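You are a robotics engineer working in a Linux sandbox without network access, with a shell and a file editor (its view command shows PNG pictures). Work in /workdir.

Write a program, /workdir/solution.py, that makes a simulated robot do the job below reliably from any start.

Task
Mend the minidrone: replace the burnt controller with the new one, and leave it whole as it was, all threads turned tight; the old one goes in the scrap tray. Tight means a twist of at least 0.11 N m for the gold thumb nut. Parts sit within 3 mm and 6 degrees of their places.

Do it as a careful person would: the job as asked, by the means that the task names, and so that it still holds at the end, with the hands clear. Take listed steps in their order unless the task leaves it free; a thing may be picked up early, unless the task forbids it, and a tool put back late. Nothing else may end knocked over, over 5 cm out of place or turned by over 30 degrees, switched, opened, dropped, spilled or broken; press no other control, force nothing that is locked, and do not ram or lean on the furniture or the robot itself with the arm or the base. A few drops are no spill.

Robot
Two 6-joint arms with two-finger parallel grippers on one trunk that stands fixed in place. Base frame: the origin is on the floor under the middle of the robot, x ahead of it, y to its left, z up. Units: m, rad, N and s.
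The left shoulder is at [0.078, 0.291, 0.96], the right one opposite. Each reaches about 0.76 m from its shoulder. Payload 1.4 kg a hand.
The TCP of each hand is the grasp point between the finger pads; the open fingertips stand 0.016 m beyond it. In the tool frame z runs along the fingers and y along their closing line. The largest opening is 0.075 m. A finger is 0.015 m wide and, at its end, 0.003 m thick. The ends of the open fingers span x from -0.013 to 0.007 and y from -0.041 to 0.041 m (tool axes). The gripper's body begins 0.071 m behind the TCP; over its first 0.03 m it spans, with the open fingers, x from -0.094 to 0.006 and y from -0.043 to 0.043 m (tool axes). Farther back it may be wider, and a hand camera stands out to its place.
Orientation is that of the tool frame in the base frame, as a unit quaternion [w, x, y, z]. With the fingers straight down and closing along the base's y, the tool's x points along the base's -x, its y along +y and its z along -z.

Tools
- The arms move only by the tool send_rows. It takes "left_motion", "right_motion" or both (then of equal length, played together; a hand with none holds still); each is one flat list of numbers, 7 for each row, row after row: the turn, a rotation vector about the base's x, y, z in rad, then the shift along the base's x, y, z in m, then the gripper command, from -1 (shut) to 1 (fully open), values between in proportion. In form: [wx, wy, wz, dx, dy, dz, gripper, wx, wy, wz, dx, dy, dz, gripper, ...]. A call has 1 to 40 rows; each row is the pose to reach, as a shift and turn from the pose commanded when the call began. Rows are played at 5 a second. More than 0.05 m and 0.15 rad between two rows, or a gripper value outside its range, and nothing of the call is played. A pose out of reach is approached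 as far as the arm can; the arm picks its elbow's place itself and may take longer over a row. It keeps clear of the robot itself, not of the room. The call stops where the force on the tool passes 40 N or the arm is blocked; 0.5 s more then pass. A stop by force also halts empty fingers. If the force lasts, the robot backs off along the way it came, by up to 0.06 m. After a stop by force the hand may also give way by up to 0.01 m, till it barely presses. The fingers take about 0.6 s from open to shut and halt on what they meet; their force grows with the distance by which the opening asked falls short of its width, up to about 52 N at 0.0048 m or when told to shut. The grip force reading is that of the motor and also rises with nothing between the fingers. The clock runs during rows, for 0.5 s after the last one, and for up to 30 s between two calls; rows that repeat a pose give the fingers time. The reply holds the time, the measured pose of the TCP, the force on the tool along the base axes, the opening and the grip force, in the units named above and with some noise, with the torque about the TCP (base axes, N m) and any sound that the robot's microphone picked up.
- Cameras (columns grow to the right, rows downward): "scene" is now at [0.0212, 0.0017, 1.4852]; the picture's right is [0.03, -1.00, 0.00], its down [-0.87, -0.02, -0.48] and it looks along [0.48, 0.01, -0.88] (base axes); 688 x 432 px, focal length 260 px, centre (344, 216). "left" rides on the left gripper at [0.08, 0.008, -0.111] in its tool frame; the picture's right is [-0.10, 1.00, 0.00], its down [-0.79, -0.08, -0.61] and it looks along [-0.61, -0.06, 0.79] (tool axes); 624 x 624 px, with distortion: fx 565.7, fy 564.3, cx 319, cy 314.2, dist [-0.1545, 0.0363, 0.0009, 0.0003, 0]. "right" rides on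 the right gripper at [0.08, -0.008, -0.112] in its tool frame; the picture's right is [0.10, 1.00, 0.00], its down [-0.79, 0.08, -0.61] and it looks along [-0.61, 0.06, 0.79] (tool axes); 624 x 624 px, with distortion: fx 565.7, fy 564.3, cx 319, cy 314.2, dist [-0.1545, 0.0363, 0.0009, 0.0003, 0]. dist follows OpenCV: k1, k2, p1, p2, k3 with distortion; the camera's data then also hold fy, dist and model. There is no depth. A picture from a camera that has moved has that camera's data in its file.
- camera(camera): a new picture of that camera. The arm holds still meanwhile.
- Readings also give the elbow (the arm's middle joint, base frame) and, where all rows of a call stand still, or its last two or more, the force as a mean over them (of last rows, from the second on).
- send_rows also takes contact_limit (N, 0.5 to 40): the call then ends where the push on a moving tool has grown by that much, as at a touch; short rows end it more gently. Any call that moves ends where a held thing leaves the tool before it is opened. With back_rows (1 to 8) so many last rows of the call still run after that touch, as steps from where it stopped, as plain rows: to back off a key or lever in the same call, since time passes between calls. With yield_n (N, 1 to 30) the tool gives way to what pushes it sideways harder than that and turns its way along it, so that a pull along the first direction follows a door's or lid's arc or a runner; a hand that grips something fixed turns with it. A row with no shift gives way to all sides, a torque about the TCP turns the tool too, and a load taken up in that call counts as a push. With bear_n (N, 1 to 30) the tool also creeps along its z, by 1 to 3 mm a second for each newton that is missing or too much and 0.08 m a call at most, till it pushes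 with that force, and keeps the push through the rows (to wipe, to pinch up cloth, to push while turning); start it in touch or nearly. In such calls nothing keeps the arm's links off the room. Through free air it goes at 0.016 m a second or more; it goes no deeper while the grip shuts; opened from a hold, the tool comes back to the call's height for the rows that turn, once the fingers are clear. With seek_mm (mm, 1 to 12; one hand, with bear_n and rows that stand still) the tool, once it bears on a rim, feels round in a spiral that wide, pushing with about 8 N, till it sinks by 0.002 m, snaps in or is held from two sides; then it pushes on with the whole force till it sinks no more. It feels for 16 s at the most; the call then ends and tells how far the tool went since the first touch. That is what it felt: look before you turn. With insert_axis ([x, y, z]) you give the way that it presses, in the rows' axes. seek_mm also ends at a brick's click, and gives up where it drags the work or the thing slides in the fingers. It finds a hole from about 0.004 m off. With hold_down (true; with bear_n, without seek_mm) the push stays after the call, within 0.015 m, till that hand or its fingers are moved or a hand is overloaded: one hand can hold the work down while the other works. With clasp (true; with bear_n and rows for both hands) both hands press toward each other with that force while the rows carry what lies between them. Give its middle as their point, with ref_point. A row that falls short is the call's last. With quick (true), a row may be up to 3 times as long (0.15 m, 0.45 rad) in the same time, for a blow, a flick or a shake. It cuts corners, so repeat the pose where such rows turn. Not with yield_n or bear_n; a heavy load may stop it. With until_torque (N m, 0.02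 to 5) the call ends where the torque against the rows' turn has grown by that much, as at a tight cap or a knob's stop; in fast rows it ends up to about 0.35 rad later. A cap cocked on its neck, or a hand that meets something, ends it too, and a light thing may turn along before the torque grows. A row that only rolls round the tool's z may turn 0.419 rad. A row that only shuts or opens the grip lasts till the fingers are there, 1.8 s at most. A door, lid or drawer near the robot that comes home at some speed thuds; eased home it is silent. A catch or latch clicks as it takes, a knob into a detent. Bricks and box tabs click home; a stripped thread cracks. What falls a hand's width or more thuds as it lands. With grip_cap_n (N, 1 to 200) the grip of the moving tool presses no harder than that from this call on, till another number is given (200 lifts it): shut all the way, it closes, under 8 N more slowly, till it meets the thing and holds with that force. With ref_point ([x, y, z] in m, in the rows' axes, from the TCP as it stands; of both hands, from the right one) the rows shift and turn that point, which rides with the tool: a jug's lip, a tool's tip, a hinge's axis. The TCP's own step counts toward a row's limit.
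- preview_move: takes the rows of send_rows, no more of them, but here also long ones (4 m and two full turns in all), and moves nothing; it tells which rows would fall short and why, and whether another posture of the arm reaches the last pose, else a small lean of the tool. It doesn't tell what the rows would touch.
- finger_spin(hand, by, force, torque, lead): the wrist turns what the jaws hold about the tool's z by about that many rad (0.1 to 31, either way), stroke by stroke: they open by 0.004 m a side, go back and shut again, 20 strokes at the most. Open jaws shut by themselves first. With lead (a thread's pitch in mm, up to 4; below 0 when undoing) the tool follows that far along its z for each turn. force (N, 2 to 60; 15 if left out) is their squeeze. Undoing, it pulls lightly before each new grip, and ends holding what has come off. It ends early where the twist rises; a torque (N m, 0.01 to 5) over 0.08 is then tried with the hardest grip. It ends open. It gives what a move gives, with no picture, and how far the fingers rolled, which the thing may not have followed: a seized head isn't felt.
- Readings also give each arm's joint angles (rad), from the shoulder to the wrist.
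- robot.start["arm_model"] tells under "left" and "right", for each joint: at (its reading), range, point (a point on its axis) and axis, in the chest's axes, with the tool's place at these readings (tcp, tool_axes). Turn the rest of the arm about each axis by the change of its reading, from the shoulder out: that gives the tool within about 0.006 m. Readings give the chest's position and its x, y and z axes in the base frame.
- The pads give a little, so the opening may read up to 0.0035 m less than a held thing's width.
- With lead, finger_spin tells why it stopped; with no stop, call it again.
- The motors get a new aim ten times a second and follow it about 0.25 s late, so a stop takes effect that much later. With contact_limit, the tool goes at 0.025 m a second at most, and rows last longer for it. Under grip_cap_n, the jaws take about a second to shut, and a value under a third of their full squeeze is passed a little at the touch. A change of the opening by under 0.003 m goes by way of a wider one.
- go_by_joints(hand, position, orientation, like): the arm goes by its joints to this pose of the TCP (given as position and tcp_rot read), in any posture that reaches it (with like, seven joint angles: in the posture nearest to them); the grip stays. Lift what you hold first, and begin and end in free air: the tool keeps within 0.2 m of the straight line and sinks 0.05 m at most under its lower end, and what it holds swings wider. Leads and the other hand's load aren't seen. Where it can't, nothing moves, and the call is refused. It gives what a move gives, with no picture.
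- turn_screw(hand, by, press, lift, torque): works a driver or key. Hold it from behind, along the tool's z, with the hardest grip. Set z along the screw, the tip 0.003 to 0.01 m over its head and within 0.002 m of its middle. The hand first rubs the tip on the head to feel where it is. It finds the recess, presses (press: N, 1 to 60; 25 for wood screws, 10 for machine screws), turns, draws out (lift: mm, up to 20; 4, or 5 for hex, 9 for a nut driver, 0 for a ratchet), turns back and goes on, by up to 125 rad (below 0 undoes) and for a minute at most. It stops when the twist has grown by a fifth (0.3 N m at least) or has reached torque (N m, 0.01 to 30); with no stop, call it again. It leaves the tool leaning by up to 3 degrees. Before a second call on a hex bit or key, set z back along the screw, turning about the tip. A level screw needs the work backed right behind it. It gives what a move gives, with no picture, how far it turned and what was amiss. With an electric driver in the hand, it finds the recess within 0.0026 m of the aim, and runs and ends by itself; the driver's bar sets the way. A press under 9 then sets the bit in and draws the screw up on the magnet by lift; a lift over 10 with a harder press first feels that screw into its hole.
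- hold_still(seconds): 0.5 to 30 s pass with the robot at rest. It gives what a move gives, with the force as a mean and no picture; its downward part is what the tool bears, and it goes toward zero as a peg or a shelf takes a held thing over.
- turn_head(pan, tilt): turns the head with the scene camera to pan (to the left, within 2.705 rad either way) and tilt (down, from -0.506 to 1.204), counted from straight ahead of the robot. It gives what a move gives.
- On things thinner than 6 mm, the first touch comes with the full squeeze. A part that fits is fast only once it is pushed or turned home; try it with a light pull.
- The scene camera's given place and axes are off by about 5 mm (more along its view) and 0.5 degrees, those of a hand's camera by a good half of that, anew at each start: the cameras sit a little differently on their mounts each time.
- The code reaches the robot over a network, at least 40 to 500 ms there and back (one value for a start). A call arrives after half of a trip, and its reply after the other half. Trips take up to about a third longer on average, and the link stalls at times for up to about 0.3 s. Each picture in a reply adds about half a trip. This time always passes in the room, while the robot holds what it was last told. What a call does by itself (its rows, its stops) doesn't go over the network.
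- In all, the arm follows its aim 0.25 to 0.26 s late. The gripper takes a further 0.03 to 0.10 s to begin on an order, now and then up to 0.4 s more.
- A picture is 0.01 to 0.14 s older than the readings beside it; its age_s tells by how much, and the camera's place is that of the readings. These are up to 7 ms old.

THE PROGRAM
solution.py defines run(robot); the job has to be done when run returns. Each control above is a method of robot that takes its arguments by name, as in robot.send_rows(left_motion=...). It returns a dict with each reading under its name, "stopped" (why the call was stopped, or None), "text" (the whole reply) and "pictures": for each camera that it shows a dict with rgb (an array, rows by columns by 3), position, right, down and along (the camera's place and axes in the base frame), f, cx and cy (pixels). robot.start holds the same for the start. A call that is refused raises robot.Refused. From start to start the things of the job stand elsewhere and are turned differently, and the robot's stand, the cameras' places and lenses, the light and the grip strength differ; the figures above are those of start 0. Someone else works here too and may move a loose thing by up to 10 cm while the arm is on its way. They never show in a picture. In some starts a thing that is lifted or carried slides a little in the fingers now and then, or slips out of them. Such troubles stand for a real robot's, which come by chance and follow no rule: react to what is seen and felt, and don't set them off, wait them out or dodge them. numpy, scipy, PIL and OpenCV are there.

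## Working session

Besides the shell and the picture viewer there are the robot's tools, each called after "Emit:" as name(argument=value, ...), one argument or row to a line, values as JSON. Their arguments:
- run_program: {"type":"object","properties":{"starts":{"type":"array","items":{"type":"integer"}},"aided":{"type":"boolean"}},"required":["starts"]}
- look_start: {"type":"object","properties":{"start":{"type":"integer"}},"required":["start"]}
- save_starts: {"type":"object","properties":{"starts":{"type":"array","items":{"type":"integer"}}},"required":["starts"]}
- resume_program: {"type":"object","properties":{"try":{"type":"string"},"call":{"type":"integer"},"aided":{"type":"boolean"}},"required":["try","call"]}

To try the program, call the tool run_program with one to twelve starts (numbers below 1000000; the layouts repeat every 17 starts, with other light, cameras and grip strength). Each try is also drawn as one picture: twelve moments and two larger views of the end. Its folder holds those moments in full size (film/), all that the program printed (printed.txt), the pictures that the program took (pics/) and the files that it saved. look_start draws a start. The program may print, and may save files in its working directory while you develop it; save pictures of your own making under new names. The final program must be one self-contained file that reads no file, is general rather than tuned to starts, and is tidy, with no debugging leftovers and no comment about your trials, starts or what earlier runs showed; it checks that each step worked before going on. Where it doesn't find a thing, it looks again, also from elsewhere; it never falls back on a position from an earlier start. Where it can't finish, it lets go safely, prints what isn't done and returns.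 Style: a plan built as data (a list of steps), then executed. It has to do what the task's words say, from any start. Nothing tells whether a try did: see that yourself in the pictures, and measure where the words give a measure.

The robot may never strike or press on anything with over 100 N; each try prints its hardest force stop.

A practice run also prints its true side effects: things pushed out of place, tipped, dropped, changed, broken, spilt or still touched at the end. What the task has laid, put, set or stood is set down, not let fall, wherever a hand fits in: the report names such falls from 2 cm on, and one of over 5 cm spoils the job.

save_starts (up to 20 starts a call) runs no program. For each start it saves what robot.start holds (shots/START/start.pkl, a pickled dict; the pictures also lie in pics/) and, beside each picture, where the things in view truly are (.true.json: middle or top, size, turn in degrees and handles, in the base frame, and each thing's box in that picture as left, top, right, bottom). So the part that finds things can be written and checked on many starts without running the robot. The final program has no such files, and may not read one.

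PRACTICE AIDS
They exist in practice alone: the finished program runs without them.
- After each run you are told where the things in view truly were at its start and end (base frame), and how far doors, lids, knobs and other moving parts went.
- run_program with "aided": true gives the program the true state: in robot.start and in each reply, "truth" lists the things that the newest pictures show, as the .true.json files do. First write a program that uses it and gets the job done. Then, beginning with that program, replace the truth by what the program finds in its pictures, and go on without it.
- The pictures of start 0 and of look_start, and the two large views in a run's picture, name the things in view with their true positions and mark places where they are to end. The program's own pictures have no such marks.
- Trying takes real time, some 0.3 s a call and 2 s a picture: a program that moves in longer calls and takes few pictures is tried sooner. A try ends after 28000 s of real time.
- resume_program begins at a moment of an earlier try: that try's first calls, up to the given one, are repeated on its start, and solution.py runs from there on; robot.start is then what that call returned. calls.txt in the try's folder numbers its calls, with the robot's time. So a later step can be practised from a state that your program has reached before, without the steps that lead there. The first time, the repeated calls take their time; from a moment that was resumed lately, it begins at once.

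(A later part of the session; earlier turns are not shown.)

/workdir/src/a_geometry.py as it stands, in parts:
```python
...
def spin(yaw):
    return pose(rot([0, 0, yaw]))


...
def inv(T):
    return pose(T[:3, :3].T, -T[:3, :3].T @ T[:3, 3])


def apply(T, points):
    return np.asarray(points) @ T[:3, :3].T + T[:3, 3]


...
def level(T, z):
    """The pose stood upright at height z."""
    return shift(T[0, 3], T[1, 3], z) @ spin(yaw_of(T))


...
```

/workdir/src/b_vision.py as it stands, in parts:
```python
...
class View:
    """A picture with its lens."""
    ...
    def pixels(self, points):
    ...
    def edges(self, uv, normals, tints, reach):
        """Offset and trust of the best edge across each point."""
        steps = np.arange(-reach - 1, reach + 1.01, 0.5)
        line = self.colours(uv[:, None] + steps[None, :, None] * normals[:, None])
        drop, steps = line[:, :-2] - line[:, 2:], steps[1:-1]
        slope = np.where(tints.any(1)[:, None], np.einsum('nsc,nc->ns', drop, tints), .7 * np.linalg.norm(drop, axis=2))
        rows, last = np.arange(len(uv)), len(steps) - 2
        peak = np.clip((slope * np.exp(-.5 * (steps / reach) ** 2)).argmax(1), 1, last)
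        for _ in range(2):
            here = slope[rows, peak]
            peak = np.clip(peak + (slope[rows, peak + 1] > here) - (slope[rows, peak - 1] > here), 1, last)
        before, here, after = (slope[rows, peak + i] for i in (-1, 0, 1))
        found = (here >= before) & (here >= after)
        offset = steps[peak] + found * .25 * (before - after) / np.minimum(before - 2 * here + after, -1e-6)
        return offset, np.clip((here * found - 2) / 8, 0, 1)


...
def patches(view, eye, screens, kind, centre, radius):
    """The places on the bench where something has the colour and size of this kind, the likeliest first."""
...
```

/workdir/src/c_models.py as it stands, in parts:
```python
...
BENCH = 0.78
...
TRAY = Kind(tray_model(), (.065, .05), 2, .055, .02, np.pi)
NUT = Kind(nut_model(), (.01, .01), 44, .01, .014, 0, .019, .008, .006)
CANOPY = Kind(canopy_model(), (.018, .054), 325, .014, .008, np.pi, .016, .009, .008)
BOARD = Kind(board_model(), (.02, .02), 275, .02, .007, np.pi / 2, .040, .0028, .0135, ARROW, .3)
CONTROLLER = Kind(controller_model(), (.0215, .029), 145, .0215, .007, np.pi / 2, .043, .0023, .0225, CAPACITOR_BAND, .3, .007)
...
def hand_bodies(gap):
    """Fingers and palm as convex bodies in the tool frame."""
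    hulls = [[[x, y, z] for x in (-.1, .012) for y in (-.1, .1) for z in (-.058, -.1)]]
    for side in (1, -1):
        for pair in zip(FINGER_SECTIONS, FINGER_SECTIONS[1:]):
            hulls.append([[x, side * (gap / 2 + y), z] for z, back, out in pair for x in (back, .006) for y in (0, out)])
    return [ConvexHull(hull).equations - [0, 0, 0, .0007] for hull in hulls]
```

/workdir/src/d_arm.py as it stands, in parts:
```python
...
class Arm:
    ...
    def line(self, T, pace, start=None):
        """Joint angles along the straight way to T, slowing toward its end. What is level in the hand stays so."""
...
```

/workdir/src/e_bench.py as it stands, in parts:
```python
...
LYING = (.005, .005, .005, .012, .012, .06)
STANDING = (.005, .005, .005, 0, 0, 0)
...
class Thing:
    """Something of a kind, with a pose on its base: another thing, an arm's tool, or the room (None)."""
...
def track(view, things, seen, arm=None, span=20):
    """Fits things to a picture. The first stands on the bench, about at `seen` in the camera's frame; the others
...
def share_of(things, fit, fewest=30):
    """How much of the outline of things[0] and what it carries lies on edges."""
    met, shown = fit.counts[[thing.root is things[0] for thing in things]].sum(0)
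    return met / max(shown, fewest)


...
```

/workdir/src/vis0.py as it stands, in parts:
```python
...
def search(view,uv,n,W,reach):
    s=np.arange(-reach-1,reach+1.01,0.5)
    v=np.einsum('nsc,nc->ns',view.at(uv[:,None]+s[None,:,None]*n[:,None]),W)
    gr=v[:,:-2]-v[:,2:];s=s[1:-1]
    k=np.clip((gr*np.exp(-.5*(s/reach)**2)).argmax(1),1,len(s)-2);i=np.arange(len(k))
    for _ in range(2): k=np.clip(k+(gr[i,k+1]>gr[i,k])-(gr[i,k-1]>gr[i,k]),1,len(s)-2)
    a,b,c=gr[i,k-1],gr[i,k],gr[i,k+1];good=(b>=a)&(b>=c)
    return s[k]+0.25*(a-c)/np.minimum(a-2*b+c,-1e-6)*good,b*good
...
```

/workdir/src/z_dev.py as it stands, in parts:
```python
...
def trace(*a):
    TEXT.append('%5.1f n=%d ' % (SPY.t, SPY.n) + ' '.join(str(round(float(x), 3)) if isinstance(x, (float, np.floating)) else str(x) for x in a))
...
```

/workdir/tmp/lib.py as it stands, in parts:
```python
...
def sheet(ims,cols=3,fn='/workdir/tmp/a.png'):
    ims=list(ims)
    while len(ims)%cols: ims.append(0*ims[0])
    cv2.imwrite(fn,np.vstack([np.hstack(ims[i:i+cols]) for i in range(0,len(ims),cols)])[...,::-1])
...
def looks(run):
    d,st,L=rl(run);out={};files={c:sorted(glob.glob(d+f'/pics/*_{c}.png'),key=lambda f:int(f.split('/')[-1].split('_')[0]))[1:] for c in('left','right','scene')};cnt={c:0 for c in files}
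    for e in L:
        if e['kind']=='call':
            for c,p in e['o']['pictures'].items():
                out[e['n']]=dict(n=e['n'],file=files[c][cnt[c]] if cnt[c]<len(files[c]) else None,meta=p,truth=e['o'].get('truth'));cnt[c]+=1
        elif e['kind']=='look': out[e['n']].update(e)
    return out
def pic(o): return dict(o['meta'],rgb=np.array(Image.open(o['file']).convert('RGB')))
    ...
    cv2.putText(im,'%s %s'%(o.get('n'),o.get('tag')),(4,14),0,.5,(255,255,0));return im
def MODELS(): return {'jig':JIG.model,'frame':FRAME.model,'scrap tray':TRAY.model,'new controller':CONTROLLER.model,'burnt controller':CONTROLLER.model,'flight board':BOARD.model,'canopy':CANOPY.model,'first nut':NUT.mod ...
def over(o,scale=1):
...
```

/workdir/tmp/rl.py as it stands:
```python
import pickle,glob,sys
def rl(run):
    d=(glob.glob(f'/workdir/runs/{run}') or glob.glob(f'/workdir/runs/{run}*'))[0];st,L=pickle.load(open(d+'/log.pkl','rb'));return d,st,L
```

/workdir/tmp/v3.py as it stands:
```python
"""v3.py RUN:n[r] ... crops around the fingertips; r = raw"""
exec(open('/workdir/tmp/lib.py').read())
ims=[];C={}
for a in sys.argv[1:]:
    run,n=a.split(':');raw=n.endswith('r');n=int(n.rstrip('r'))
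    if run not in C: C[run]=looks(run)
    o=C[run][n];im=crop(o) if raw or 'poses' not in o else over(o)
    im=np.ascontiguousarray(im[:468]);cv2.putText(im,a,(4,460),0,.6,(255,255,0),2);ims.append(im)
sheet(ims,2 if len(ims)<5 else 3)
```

```bash
cd /workdir && sed -n '170,190p' runs/031_start27/trace.txt | cut -c1-150; python3 tmp/v3.py 031_start27:194r 031_start27:197r 031_start27:201r 031_start26:48 031_start30:200 031_start26:424r; ls runs/031_start27/pics | grep scene
```

```text
569.9 n=214 find new controller False 0.11 0.1
573.7 n=216 find new controller False 0.08 -0.07
573.7 n=216 find new controller [   2.2 -120.7] 0.29 0.02
577.9 n=218 find new controller False 0.06 0.09
577.9 n=218 find new controller [21.5 -4.3] 0.66 -0.29
577.9 n=218 way round [-1. 52. -0. -1.]
577.9 n=218    look new controller new:106/162 jump [0.  0.7 3.8]
577.9 n=218 route new controller right [ -72. -208.    0.] 3.14 0.28
584.0 n=220    look new controller new:84/154 jump [-0.1  0.2  4.9]
588.5 n=222    look new controller new:120/154 jump [-0.  0. -1.]
588.5 n=222 servo [-1.6  0.1 -3.3 -5.2 10.7 -3. ]
594.5 n=225 lowered 1.1
594.5 n=226    look new controller new:140/154 jump [ 0.   0.  -0.1]
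594.5 n=226 straddle [ 1.7  0.1  1.  -7.  -0.1  6.8]
596.9 n=227 gap 0.043
599.3 n=228 set down new controller [ -72. -208.] 3.14 room 20.0
610.4 n=232 press 13.5 12.4
612.0 n=233 press 8.5 7.5
613.7 n=234 press 3.5 2.7
615.4 n=235 press -1.5 -0.0
617.2 n=236 press -6.5 -0.6
000_scene.json
000_scene.png
006_scene.json
006_scene.png
009_scene.json
009_scene.png
248_scene.json
248_scene.png
```

View /workdir/tmp/a.png

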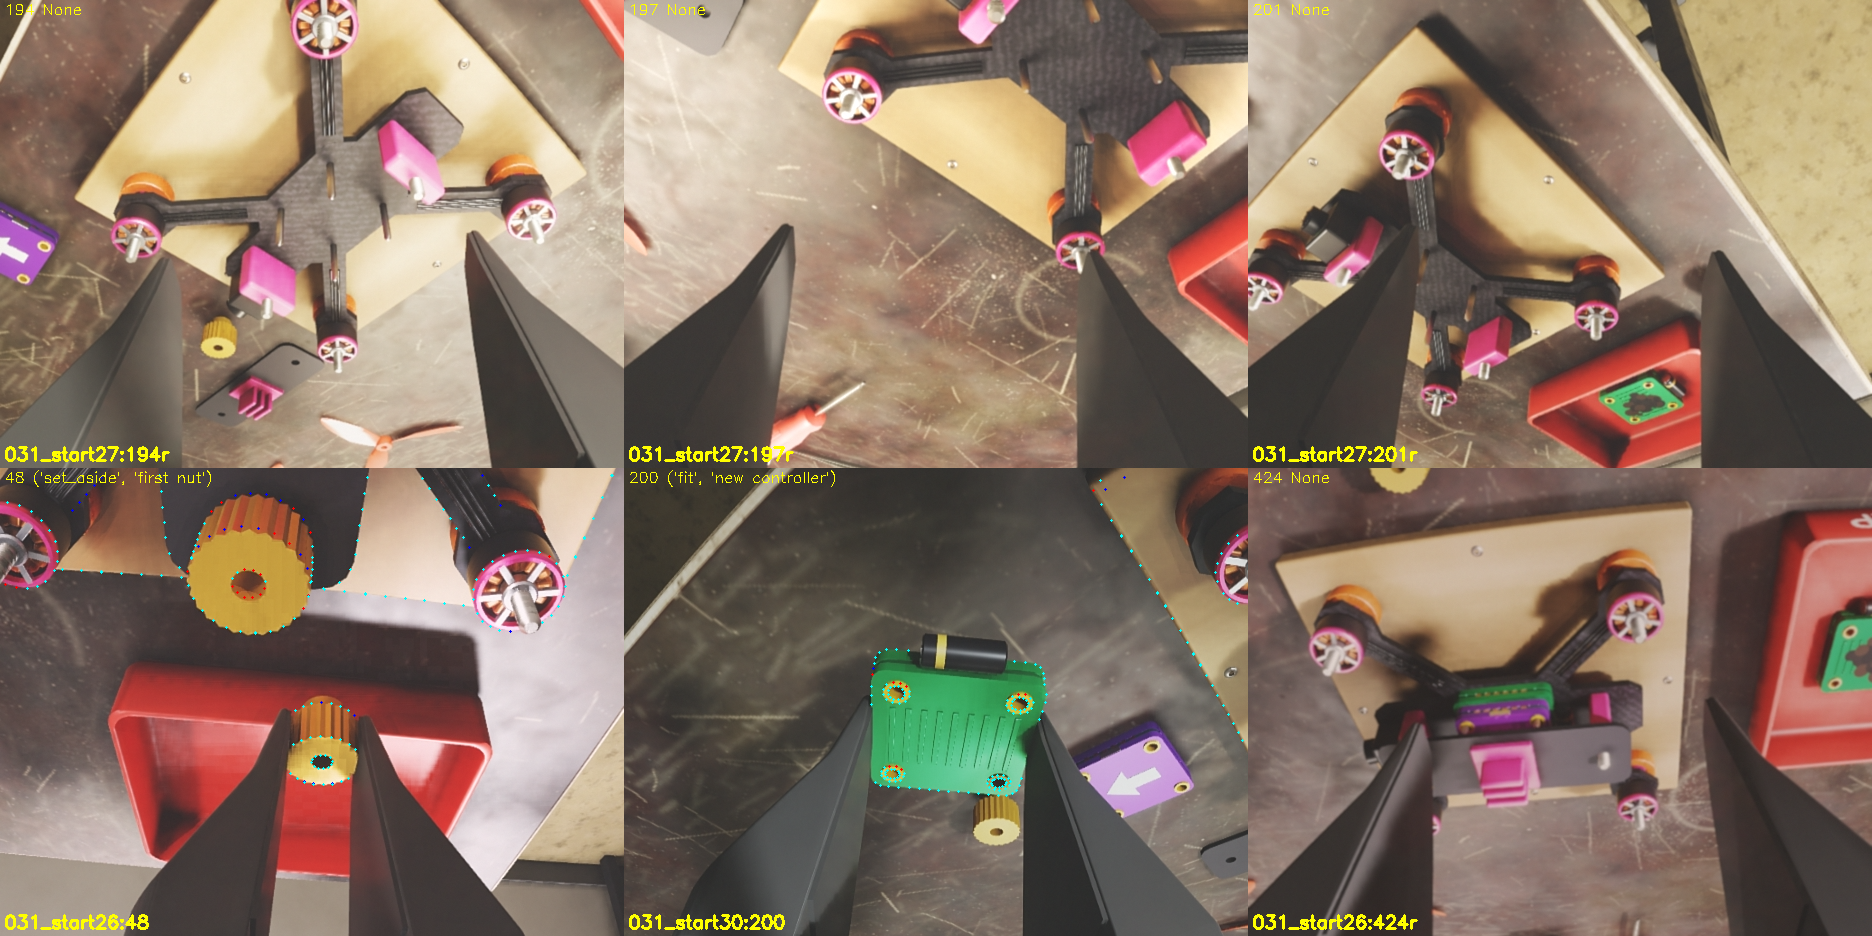

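View /workdir/runs/031_start27/pics/248_scene.png

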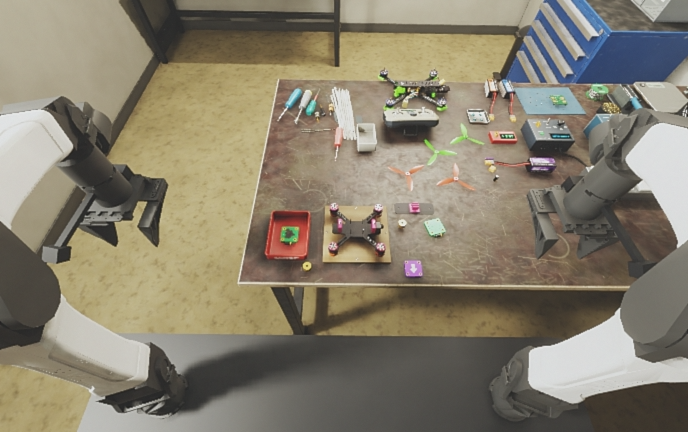

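```bash
cd /workdir && cat > tmp/cc.py <<'EOF'
"""check_course: error of the held part before/after the jump, vs truth"""
exec(open('/workdir/tmp/lib.py').read())
import re
H={'flight board':('purple',.00425),'new controller':('new co',.00425),'canopy':('canopy',.010),'first nut':('gold t',.0095),'second nut':('gold t',.0095)}
for d in sorted(glob.glob('/workdir/runs/029*')+glob.glob('/workdir/runs/031*')):
    run=d.split('/')[-1];_,st,L=rl(run);T=open(d+'/trace.txt').read().split('\n')
    c0=[t for t in st['truth'] if t['name']=='minidrone frame'][0]['centre']
    calls={e['n']:e for e in L if e['kind']=='call'};lk={e['n']:e for e in L if e['kind']=='look'}
    for i,l in enumerate(T):
        if ' set down ' in l and 'look jig' in T[i+1]:
            n=int(re.search(r'n=(\d+)',T[i+1]).group(1));jump=np.array([float(x) for x in T[i+1].split('jump [')[1].rstrip(']').split()])
            e=lk[n];name=[t['name'] for t in e['state']['things'] if t['base']==e['side']][0]
            J=e['poses']['jig'];J=J@spin(np.pi*(J[0,0]<0));p=apply(inv(J)@e['poses'][name],[0,0.0035*('contr' in name),H[name][1]])
            tr=[np.array(t['centre'])-[c0[0],c0[1],.78] for t in calls[n]['o']['truth'] if t['name'].startswith(H[name][0]) and 'centre' in t]
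            if not tr: continue
            tr=min(tr,key=lambda x:np.linalg.norm(x-p));after=(p-tr)*1e3
            print(run[-9:],n,name[:6],'before',np.round(after-jump,0),'after',np.round(after,0),T[i+1].split('look jig')[1].split('jump')[0])
EOF
python3 tmp/cc.py
```

```text
29_start0 64 first  before [ 2. -2. -1.] after [ 1. -1. -1.]  jig:45/48 fra:16/17 bur:0/0 fli:0/0 can:0/0 fir:45/51 sec:0/0 
9_start12 43 first  before [-1. -3. -1.] after [-1. -0.  0.]  jig:20/35 fra:29/37 bur:0/0 fli:0/0 can:3/3 fir:30/44 sec:0/0 
9_start12 118 canopy before [ 1.  2. -1.] after [-0. -0. -0.]  jig:40/58 fra:62/110 bur:5/13 fli:8/11 can:82/106 
29_start2 123 canopy before [-2.  0. -2.] after [-1. -1. -0.]  jig:28/50 fra:37/52 bur:0/0 fli:0/0 can:76/101 
29_start4 75 first  before [-1. -1.  1.] after [-0. -0.  0.]  jig:71/104 fra:83/150 bur:8/22 fli:27/42 can:37/50 fir:41/47 sec:8/8 
29_start4 147 second before [1. 0. 1.] after [ 0. -1.  1.]  jig:30/40 fra:37/57 bur:0/0 fli:0/0 can:24/28 sec:13/44 
29_start4 187 canopy before [1. 1. 0.] after [ 0. -1. -0.]  jig:17/35 fra:29/106 bur:4/20 fli:98/132 can:80/112 
29_start5 54 first  before [ 1. -0. -1.] after [0. 0. 0.]  jig:57/107 fra:54/94 bur:0/0 fli:0/0 can:6/9 fir:31/44 sec:0/0 
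29_start5 136 canopy before [-0. -1. -2.] after [-1. -0. -0.]  jig:61/89 fra:35/44 bur:0/0 fli:0/0 can:89/105 
29_start5 166 flight before [ 1. -2.  1.] after [-1. -2.  1.]  jig:18/44 fra:43/80 bur:15/31 fli:137/169 
29_start5 235 new co before [ 1. -1.  6.] after [1. 0. 5.]  jig:36/61 fra:35/62 new:17/137 
29_start6 111 second before [-3.  2.  1.] after [-2. -1.  0.]  jig:63/101 fra:81/157 bur:2/7 fli:0/0 can:18/24 sec:31/42 
29_start6 141 canopy before [ 1. -2.  0.] after [ 0. -0. -0.]  jig:46/67 fra:31/74 bur:0/0 fli:0/0 can:94/108 
29_start6 179 flight before [0. 0. 1.] after [-1. -1.  1.]  jig:27/58 fra:15/32 bur:38/60 fli:149/170 
29_start7 43 first  before [ 3. -5. -3.] after [ 0. -0. -0.]  jig:71/84 fra:33/63 bur:0/3 fli:0/2 can:8/19 fir:35/44 sec:0/0 
29_start7 95 second before [ 1. -3. -0.] after [ 1. -1. -0.]  jig:89/124 fra:44/62 bur:5/10 fli:32/48 can:15/22 sec:37/44 
29_start7 119 canopy before [-1.  2.  1.] after [-1. -1.  0.]  jig:51/72 fra:87/132 bur:15/24 fli:63/77 can:82/108 
29_start7 131 canopy before [ 0. -1. -1.] after [ 0. -1.  0.]  jig:78/100 fra:48/54 bur:0/0 fli:0/0 can:87/108 
29_start8 43 first  before [-0.  0. -1.] after [-1.  0.  0.]  jig:51/52 fra:26/31 bur:0/0 fli:0/0 can:0/0 fir:35/42 sec:0/0 
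29_start8 147 flight before [ 0. -4. -1.] after [ 1. -0. -2.]  jig:28/46 fra:29/40 bur:0/0 fli:144/170 
29_start8 200 new co before [ 0. -2.  0.] after [-1. -0. -0.]  jig:48/84 fra:24/43 new:130/136 
1_start18 120 canopy before [-3.  0.  3.] after [-2.  2.  0.]  jig:33/51 fra:52/71 bur:0/1 fli:0/0 can:67/106 
1_start18 147 flight before [-2. -3. -5.] after [-1.  0. -2.]  jig:53/98 fra:24/49 bur:0/0 fli:131/170 
1_start20 55 first  before [ 2. -1. -0.] after [ 1.  1. -1.]  jig:33/77 fra:24/32 bur:0/0 fli:0/0 can:0/0 fir:30/44 sec:0/0 
1_start20 112 second before [-2.  1.  1.] after [-0. -1. -0.]  jig:72/106 fra:61/141 bur:2/17 fli:6/20 can:15/25 sec:38/46 
1_start20 138 canopy before [ 3. -4. -3.] after [ 1. -1. -1.]  jig:55/77 fra:37/84 bur:2/6 fli:0/0 can:83/105 
1_start21 73 first  before [-1. -1.  1.] after [-1. -0.  1.]  jig:75/114 fra:94/158 bur:10/27 fli:28/36 can:31/45 fir:41/46 sec:7/7 
1_start26 48 first  before [1. 2. 7.] after [ 1. -0. -0.]  jig:38/42 fra:38/54 bur:0/0 fli:0/0 can:15/16 fir:34/44 sec:39/70 
1_start26 58 first  before [ 0. -4. -1.] after [ 1. -2.  2.]  jig:27/30 fra:26/34 bur:0/0 fli:0/0 can:3/5 fir:32/44 sec:0/0 
1_start26 118 second before [-1.  1.  1.] after [-1. -1.  1.]  jig:68/99 fra:80/155 bur:0/1 fli:0/0 can:15/22 sec:29/48 
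1_start26 143 canopy before [ 3.  2. -4.] after [ 2. -1. -1.]  jig:34/62 fra:46/61 bur:0/0 fli:0/0 can:76/101 
1_start26 170 flight before [ 2. -3. -3.] after [ 1. -0. -1.]  jig:25/44 fra:21/56 bur:47/67 fli:153/170 
1_start27 50 first  before [ 1. -1. -0.] after [-0. -1.  0.]  jig:29/63 fra:34/48 bur:0/0 fli:0/0 can:12/13 fir:33/44 sec:0/0 
1_start27 127 canopy before [ 3. -0. -6.] after [-0. -0. -1.]  jig:56/85 fra:39/50 bur:0/0 fli:0/0 can:81/103 
1_start27 153 flight before [-0. -4. -2.] after [ 2.  0. -3.]  jig:23/40 fra:20/55 bur:33/53 fli:126/169 
1_start28 54 first  before [-0. -2. -0.] after [ 0. -1.  1.]  jig:46/101 fra:53/100 bur:0/0 fli:0/0 can:0/0 fir:34/48 sec:0/0 
1_start28 131 canopy before [ 2. -1. -0.] after [-0. -0. -0.]  jig:71/103 fra:40/57 bur:0/0 fli:0/0 can:86/108 
1_start28 162 flight before [-1. -1.  1.] after [-2. -0.  2.]  jig:29/53 fra:15/42 bur:39/57 fli:140/170 
1_start30 48 first  before [ 1.  2. -2.] after [ 1. -1.  0.]  jig:43/58 fra:11/25 bur:0/0 fli:0/0 can:0/0 fir:26/42 sec:0/0 
1_start30 94 second before [-2.  1. -0.] after [-0. -1.  1.]  jig:29/34 fra:23/31 bur:0/0 fli:0/0 can:0/0 sec:36/44 
1_start30 120 canopy before [2. 3. 2.] after [ 0. -1.  0.]  jig:30/55 fra:49/109 bur:7/28 fli:94/110 can:89/105 
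1_start30 147 flight before [ 2. -0. -2.] after [ 1. -0. -1.]  jig:32/55 fra:48/87 bur:25/35 fli:117/170 
1_start30 200 new co before [ 2. -1. -0.] after [-7. -0.  7.]  jig:43/46 fra:9/9 new:124/137 
1_start31 66 first  before [-1. -2.  0.] after [ 1. -0.  0.]  jig:65/95 fra:83/179 bur:11/17 fli:21/38 can:32/59 fir:35/44 sec:49/57 
1_start32 45 first  before [-0. -0. -0.] after [ 1.  0. -1.]  jig:61/92 fra:78/154 bur:1/6 fli:0/0 can:26/40 fir:39/44 sec:12/12 
1_start32 155 flight before [-1.  3. -1.] after [-1. -1. -2.]  jig:73/101 fra:37/59 bur:3/3 fli:147/169 
```

```bash
cd /workdir && cat > tmp/pt.py <<'EOF'
"""head-picture patch scores for the new controller"""
exec(open('/workdir/tmp/lib.py').read())
crops=[]
for d in sorted(glob.glob('/workdir/runs/028*')+glob.glob('/workdir/runs/029*')[:0]+glob.glob('/workdir/runs/031*')):
    run=d.split('/')[-1];_,st,L=rl(run);O=looks(run);o=O[min(O)];v=View(pic(o))
    p=np.array([t for t in st['truth'] if t['name']=='new controller'][0]['centre'])
    uv=v.pixels(apply(inv(v.given),p[None]))[0].astype(int)
    c=v.rgb[uv[1]-16:uv[1]+16,uv[0]-16:uv[0]+16].astype(np.uint8);crops.append(cv2.resize(c,None,fx=6,fy=6,interpolation=cv2.INTER_NEAREST))
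    f=patches(v,v.given,[],CONTROLLER,np.array([.5,0]),.45)
    print(run,np.median(c[13:19,13:19].reshape(-1,3),0),np.median(c.reshape(-1,3),0),[int(np.linalg.norm(P[:2,3]-p[:2])*1e3) for P in f])
sheet(crops,6)
EOF
python3 tmp/pt.py
```

```text
028_start0 [103.5 203.  152. ] [110. 103.  92.] [11]
028_start12 [ 52.  147.   80.5] [62. 71. 60.] [6]
028_start2 [ 89.5 210.  147. ] [117.  118.5 100. ] [16]
028_start4 [ 78.  180.  103.5] [86. 79. 64.] [13]
028_start5 [ 87.5 196.  153. ] [102.  103.5 100. ] [6]
028_start6 [215. 247. 233.] [173. 172. 166.] [203, 4]
028_start7 [ 88.  186.5 117. ] [84.  81.5 71. ] [17]
028_start8 [ 75.  195.5 122.5] [102.  99.  87.] [3]
031_start18 [118.5 229.5 177.5] [119. 118. 111.] [9]
031_start20 [ 74. 175. 118.] [95. 84. 75.] [15]
031_start21 [163. 230. 195.] [153. 150. 129.] [11, 325]
031_start26 [209.5 246.  217. ] [175. 167. 153.] [21]
031_start27 [201.  222.5 210. ] [175. 167. 149.] []
031_start28 [ 61. 167. 104.] [66.5 76.5 71. ] [6]
031_start30 [ 67. 189. 116.] [86. 96. 84.] [5]
031_start31 [106.5 190.  137.5] [99. 89. 79.] [12]
031_start32 [ 88.5 191.  134.5] [88. 86. 76.] [4]
031_start33 [ 60. 164.  97.] [74. 80. 69.] [4]
```

```bash
cd /workdir && cat > tmp/fs2.py <<'EOF'
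"""true and false shares for parts on the bench, variants of trust"""
exec(open('/workdir/tmp/lib.py').read())
import random
class A:
    def __init__(s,o): s.mount=o['mount'];s.eye=o['eye'];s.gap=o['gap']
    def screens(s): return [p@s.mount for p in hand_bodies(s.gap)]
K={'flight board':BOARD,'new controller':CONTROLLER,'canopy':CANOPY,'first nut':NUT,'second nut':NUT,'scrap tray':TRAY}
D=[]
for d in sorted(glob.glob('/workdir/runs/029*')+glob.glob('/workdir/runs/031*')):
    run=d.split('/')[-1];O=looks(run)
    for n,o in sorted(O.items()):
        if 'poses' in o and len(o['poses'])==1 and list(o['poses'])[0] in K: D.append((run,n,list(o['poses'])[0],o))
    if run=='031_start18':
        prev=[o for m,o in sorted(O.items()) if m<250 and 'poses' in o and list(o['poses'])==['canopy']][-1]
        for n in range(255,285,2):
            v=View(pic(O[n]));geo=dict(prev,file=O[n]['file'],meta=O[n]['meta'],gap=.075)
            geo['eye']=prev['eye']@inv(View(pic(prev)).given)@v.given;geo['seen']=inv(geo['eye'])@level(prev['poses']['canopy'],BENCH)
            t=Thing('x',CANOPY);geo['seen']=track(v,[t],geo['seen'],A(geo),90).seen;D.append((run,n,'canopy',geo))
src=open('/workdir/src/b_vision.py').read()
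base="np.clip((here * found - 2) / 8, 0, 1)"
VAR={'old':base,'dark':"np.clip((here * found / np.clip((line.mean((1, 2)) + 30) / 160, 0, 1) - 2) / 8, 0, 1)",'soft':"np.clip((here * found - 1.5) / 4, 0, 1)",
 'dark+soft':"np.clip((here * found / np.clip((line.mean((1, 2)) + 30) / 160, 0, 1) - 2) / 5, 0, 1)"}
def fit(kind,o,geo,span):
    t=Thing('x',kind,play=STANDING if kind is NUT else LYING);f=track(View(pic(o)),[t],geo['seen'],A(geo),span);return share_of([t],f),f
for vn,expr in VAR.items():
  assert base in src;exec(src.replace(base,expr))
  for name in sys.argv[1:]:
    random.seed(1)
    own=[d for d in D if K[d[2]] is K[name]];oth=[d for d in D if K[d[2]] is not K[name]]
    T=[fit(K[name],d[3],d[3],0)[0] for d in own];F=[fit(K[name],random.choice(oth)[3],random.choice(own)[3],60)[0] for _ in range(70)]
    print(vn,name,len(T),'true',np.round(np.sort(T)[:8],2),'median',round(np.median(T),2),'false',np.round(np.sort(F)[-6:],2),'median',round(np.median(F),2),flush=True)
EOF
python3 tmp/fs2.py canopy 'first nut' 'flight board'
```

```text
Traceback (most recent call last):
  File "/workdir/tmp/fs2.py", line 14, in <module>
    prev=[o for m,o in sorted(O.items()) if m<250 and 'poses' in o and list(o['poses'])==['canopy']][-1]
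         ~~~~~~~~~~~~~~~~~~~~~~~~~~~~~~~~~~~~~~~~~~~~~~~~~~~~~~~~~~~~~~~~~~~~~~~~~~~~~~~~~~~~~~~~~~~^^^^
IndexError: list index out of range
```

```bash
cd /workdir && python3 - <<'EOF'
s=open('tmp/fs2.py').read()
s=s.replace("""prev=[o for m,o in sorted(O.items()) if m<250 and 'poses' in o and list(o['poses'])==['canopy']][-1]""","""prev=[o for m,o in sorted(O.items()) if m<250 and 'poses' in o and o['side']=='right'][-1];CP=[t['local'] for t in prev['state']['things'] if t['name']=='canopy'][0]""").replace("level(prev['poses']['canopy'],BENCH)","level(CP,BENCH)")
open('tmp/fs2.py','w').write(s)
EOF
python3 tmp/fs2.py canopy 'first nut' 'flight board'
```

```text
old canopy 98 true [0.12 0.38 0.38 0.43 0.44 0.44 0.44 0.44] median 0.67 false [0.24 0.24 0.24 0.27 0.27 0.3 ] median 0.15
old first nut 173 true [0.57 0.62 0.63 0.64 0.66 0.67 0.67 0.67] median 0.85 false [0.29 0.29 0.29 0.3  0.31 0.33] median 0.16
old flight board 116 true [0.4  0.41 0.44 0.52 0.52 0.54 0.55 0.57] median 0.87 false [0.16 0.26 0.3  0.44 0.53 0.53] median 0.07
dark canopy 98 true [0.23 0.49 0.5  0.5  0.56 0.57 0.58 0.58] median 0.76 false [0.25 0.25 0.25 0.26 0.27 0.29] median 0.16
dark first nut 173 true [0.58 0.64 0.64 0.66 0.67 0.67 0.67 0.67] median 0.87 false [0.31 0.31 0.32 0.33 0.33 0.35] median 0.18
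dark flight board 116 true [0.43 0.44 0.46 0.55 0.55 0.55 0.59 0.59] median 0.88 false [0.17 0.25 0.26 0.45 0.53 0.54] median 0.08
soft canopy 98 true [0.2  0.48 0.51 0.52 0.55 0.56 0.56 0.57] median 0.8 false [0.26 0.26 0.28 0.28 0.29 0.3 ] median 0.18
soft first nut 173 true [0.56 0.64 0.67 0.67 0.67 0.67 0.67 0.68] median 0.88 false [0.34 0.34 0.36 0.37 0.38 0.38] median 0.19
soft flight board 116 true [0.49 0.5  0.5  0.58 0.62 0.62 0.66 0.67] median 0.88 false [0.18 0.18 0.26 0.46 0.53 0.55] median 0.09
dark+soft canopy 98 true [0.27 0.49 0.54 0.61 0.62 0.62 0.63 0.63] median 0.82 false [0.27 0.27 0.28 0.28 0.29 0.3 ] median 0.19
dark+soft first nut 173 true [0.59 0.64 0.66 0.66 0.67 0.67 0.67 0.67] median 0.89 false [0.34 0.34 0.34 0.34 0.35 0.36] median 0.19
dark+soft flight board 116 true [0.48 0.49 0.5  0.57 0.6  0.6  0.65 0.65] median 0.89 false [0.17 0.19 0.27 0.45 0.53 0.55] median 0.09
```

```bash
cd /workdir && for f in runs/029*/trace.txt runs/031*/trace.txt; do echo -n "${f:5:11} "; awk '/===== unscrew/{printf " || "; last=""} /===== screw_on/{printf " ## "; on=1} / wind /{if(!on) last=$4} / pulled /{if(last!=""){printf "w%s ",last; last=""}; printf "(%s>%s f%s) ", $4,$5,$NF}' $f; echo; done | tr -d ']['
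```

```text
029_start0/  || w4.4 (5.0>4.9 f2.7) (6.0>8.9 f0.8)  || w4.31 (4.9>13.5 f) 
029_start12  || w4.5 (5.4>13.2 f-2.2)  || w4.44 (5.1>11.7 f0.1)  ## (4.4>4.0 f2.3)  ## (4.2>4.3 f) 
029_start2/  || w4.42 (5.3>11.5 f)  || w4.37 (4.3>14.0 f-0.4)  ## (3.6>3.7 f0.6)  ## (3.5>3.9 f0.7) 
029_start4/  || w4.31 (6.4>5.0 f0.5) (5.2>4.7 f0.5) (5.4>10.1 f-0.2)  || w4.28 (5.9>5.7 f1.1) (5.1>11.7 f0.1)  ## (5.4>4.5 f0.4)  ## (5.6>5.6 f0.6) 
029_start5/  || w4.45 (5.4>11.4 f0.5)  || w4.41 (5.0>13.1 f0.4) 
029_start6/  || w4.34 (5.0>5.2 f) (5.6>12.2 f-0.3)  || w4.57 (5.3>11.4 f-0.2)  ## (4.5>4.6 f2.4)  ## (5.3>5.4 f3.4) 
029_start7/  || w4.38 (5.2>13.1 f0.1)  || w4.44 (4.9>11.7 f0.4)  ## (3.5>3.6 f0.7)  ## (4.7>4.5 f1.3) 
029_start8/  || w4.45 (5.7>12.1 f0.3)  || w4.26 (4.9>13.3 f0.1)  ## (4.7>5.1 f0.3)  ## (4.3>4.0 f2.2) 
031_start18  || w4.48 (5.3>13.5 f-1.9)  || w4.66 (5.6>13.1 f0.5) 
031_start20  || w4.23 (5.3>4.5 f2.5) (5.7>11.8 f-0.1)  || w4.22 (5.0>5.4 f1.6) (6.0>11.5 f-0.2)  ## (5.5>5.8 f)  ## (4.9>5.9 f4.1) 
031_start21  || w4.48 (4.9>5.1 f1.3) (5.6>10.4 f0.6)  || w4.24 (5.0>5.5 f1.4) (5.8>5.1 f2.5) 
031_start26  || w4.56 (4.4>12.5 f0.5)  || w4.22 (5.4>5.0 f0.6) (5.8>10.6 f-0.5)  ## (5.8>6.1 f3.8)  ## (5.3>4.6 f) 
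031_start27  || w4.36 (5.5>11.6 f-0.5)  || w4.32 (5.6>11.5 f0.1)  ## (5.3>6.0 f0.2)  ## (5.3>5.0 f2.1) 
031_start28  || w4.48 (5.5>12.6 f-0.4)  || w4.45 (4.9>13.1 f0.2)  ## (5.4>5.9 f2.3)  ## (4.5>4.4 f1.6) 
031_start30  || w4.55 (5.0>14.5 f0.3)  || w4.41 (4.5>11.9 f0.4)  ## (4.4>4.9 f1.8)  ## (3.3>3.5 f0.9) 
031_start31  || w4.45 (5.2>4.9 f1.6) (5.5>11.9 f0.7)  || w4.34 (4.8>5.7 f2.3) (5.4>13.0 f-0.1)  ## (4.8>5.5 f)  ## (4.5>4.4 f2.1) 
031_start32  || w4.52 (5.7>12.5 f)  || w4.48 (4.9>11.7 f)  ## (5.2>4.9 f0.6)  ## (7.3>11.1 f0.3) (4.6>4.0 f0.8) 
031_start33  || w4.31 (4.7>4.8 f0.6) (6.5>5.4 f0.6) (5.2>12.5 f0.8)  || w4.68 (5.6>12.7 f)  ## (5.0>4.5 f-0.4)  ## (4.3>4.1 f3.3) 
```

```bash
cd /workdir && cat > tmp/sb.py <<'EOF'
exec(open('/workdir/tmp/rl.py').read());import numpy as np,re
R=[];Lw=[]
for d in sorted(glob.glob('/workdir/runs/029*')+glob.glob('/workdir/runs/031*')):
    _,st,L=rl(d.split('/')[-1]);lk={e['n']:e for e in L if e['kind']=='look'};pl={e['n']:e for e in L if e['kind']=='play'}
    for l in open(d+'/trace.txt'):
        m=re.search(r'n=(\d+) servo \[(.*)\]',l)
        if m:
            v=np.array(m.group(2).split(),float);R.append((lk[int(m.group(1))]['q'][2],np.hypot(*v[:2]),abs(v[2])))
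        m=re.search(r'n=(\d+) lowered (.*)',l)
        if m: Lw.append((pl[int(m.group(1))]['q'][2],abs(float(m.group(2)))))
R=np.array(R);Lw=np.array(Lw)
for a,b in zip((.3,.6,.75,.9,1.1,1.3,1.6),(.6,.75,.9,1.1,1.3,1.6,3)):
    s=R[(R[:,0]>a)&(R[:,0]<=b)];w=Lw[(Lw[:,0]>a)&(Lw[:,0]<=b)]
    print(a,b,len(s),'xy med/90',np.percentile(s[:,1],[50,90]).round(1),'z',np.percentile(s[:,2],[50,90]).round(1),'lower',len(w),len(w) and np.percentile(w[:,1],[50,90]).round(1))
EOF
python3 tmp/sb.py
```

```text
0.3 0.6 4 xy med/90 [4.6 5.2] z [4.8 5.8] lower 0 0
0.6 0.75 32 xy med/90 [2.4 4.8] z [2.4 6.1] lower 16 [0.8 3.2]
0.75 0.9 55 xy med/90 [1.6 3.5] z [1.7 3.5] lower 26 [0.8 3.9]
0.9 1.1 135 xy med/90 [1.3 3.2] z [1.5 3.3] lower 53 [1.1 3.7]
1.1 1.3 129 xy med/90 [1.2 2.6] z [1.  2.4] lower 41 [0.8 2.3]
1.3 1.6 143 xy med/90 [1.2 2.7] z [1.1 2.6] lower 40 [0.7 1.5]
1.6 3 97 xy med/90 [1.2 2.5] z [0.9 2.2] lower 52 [0.7 1.3]
```

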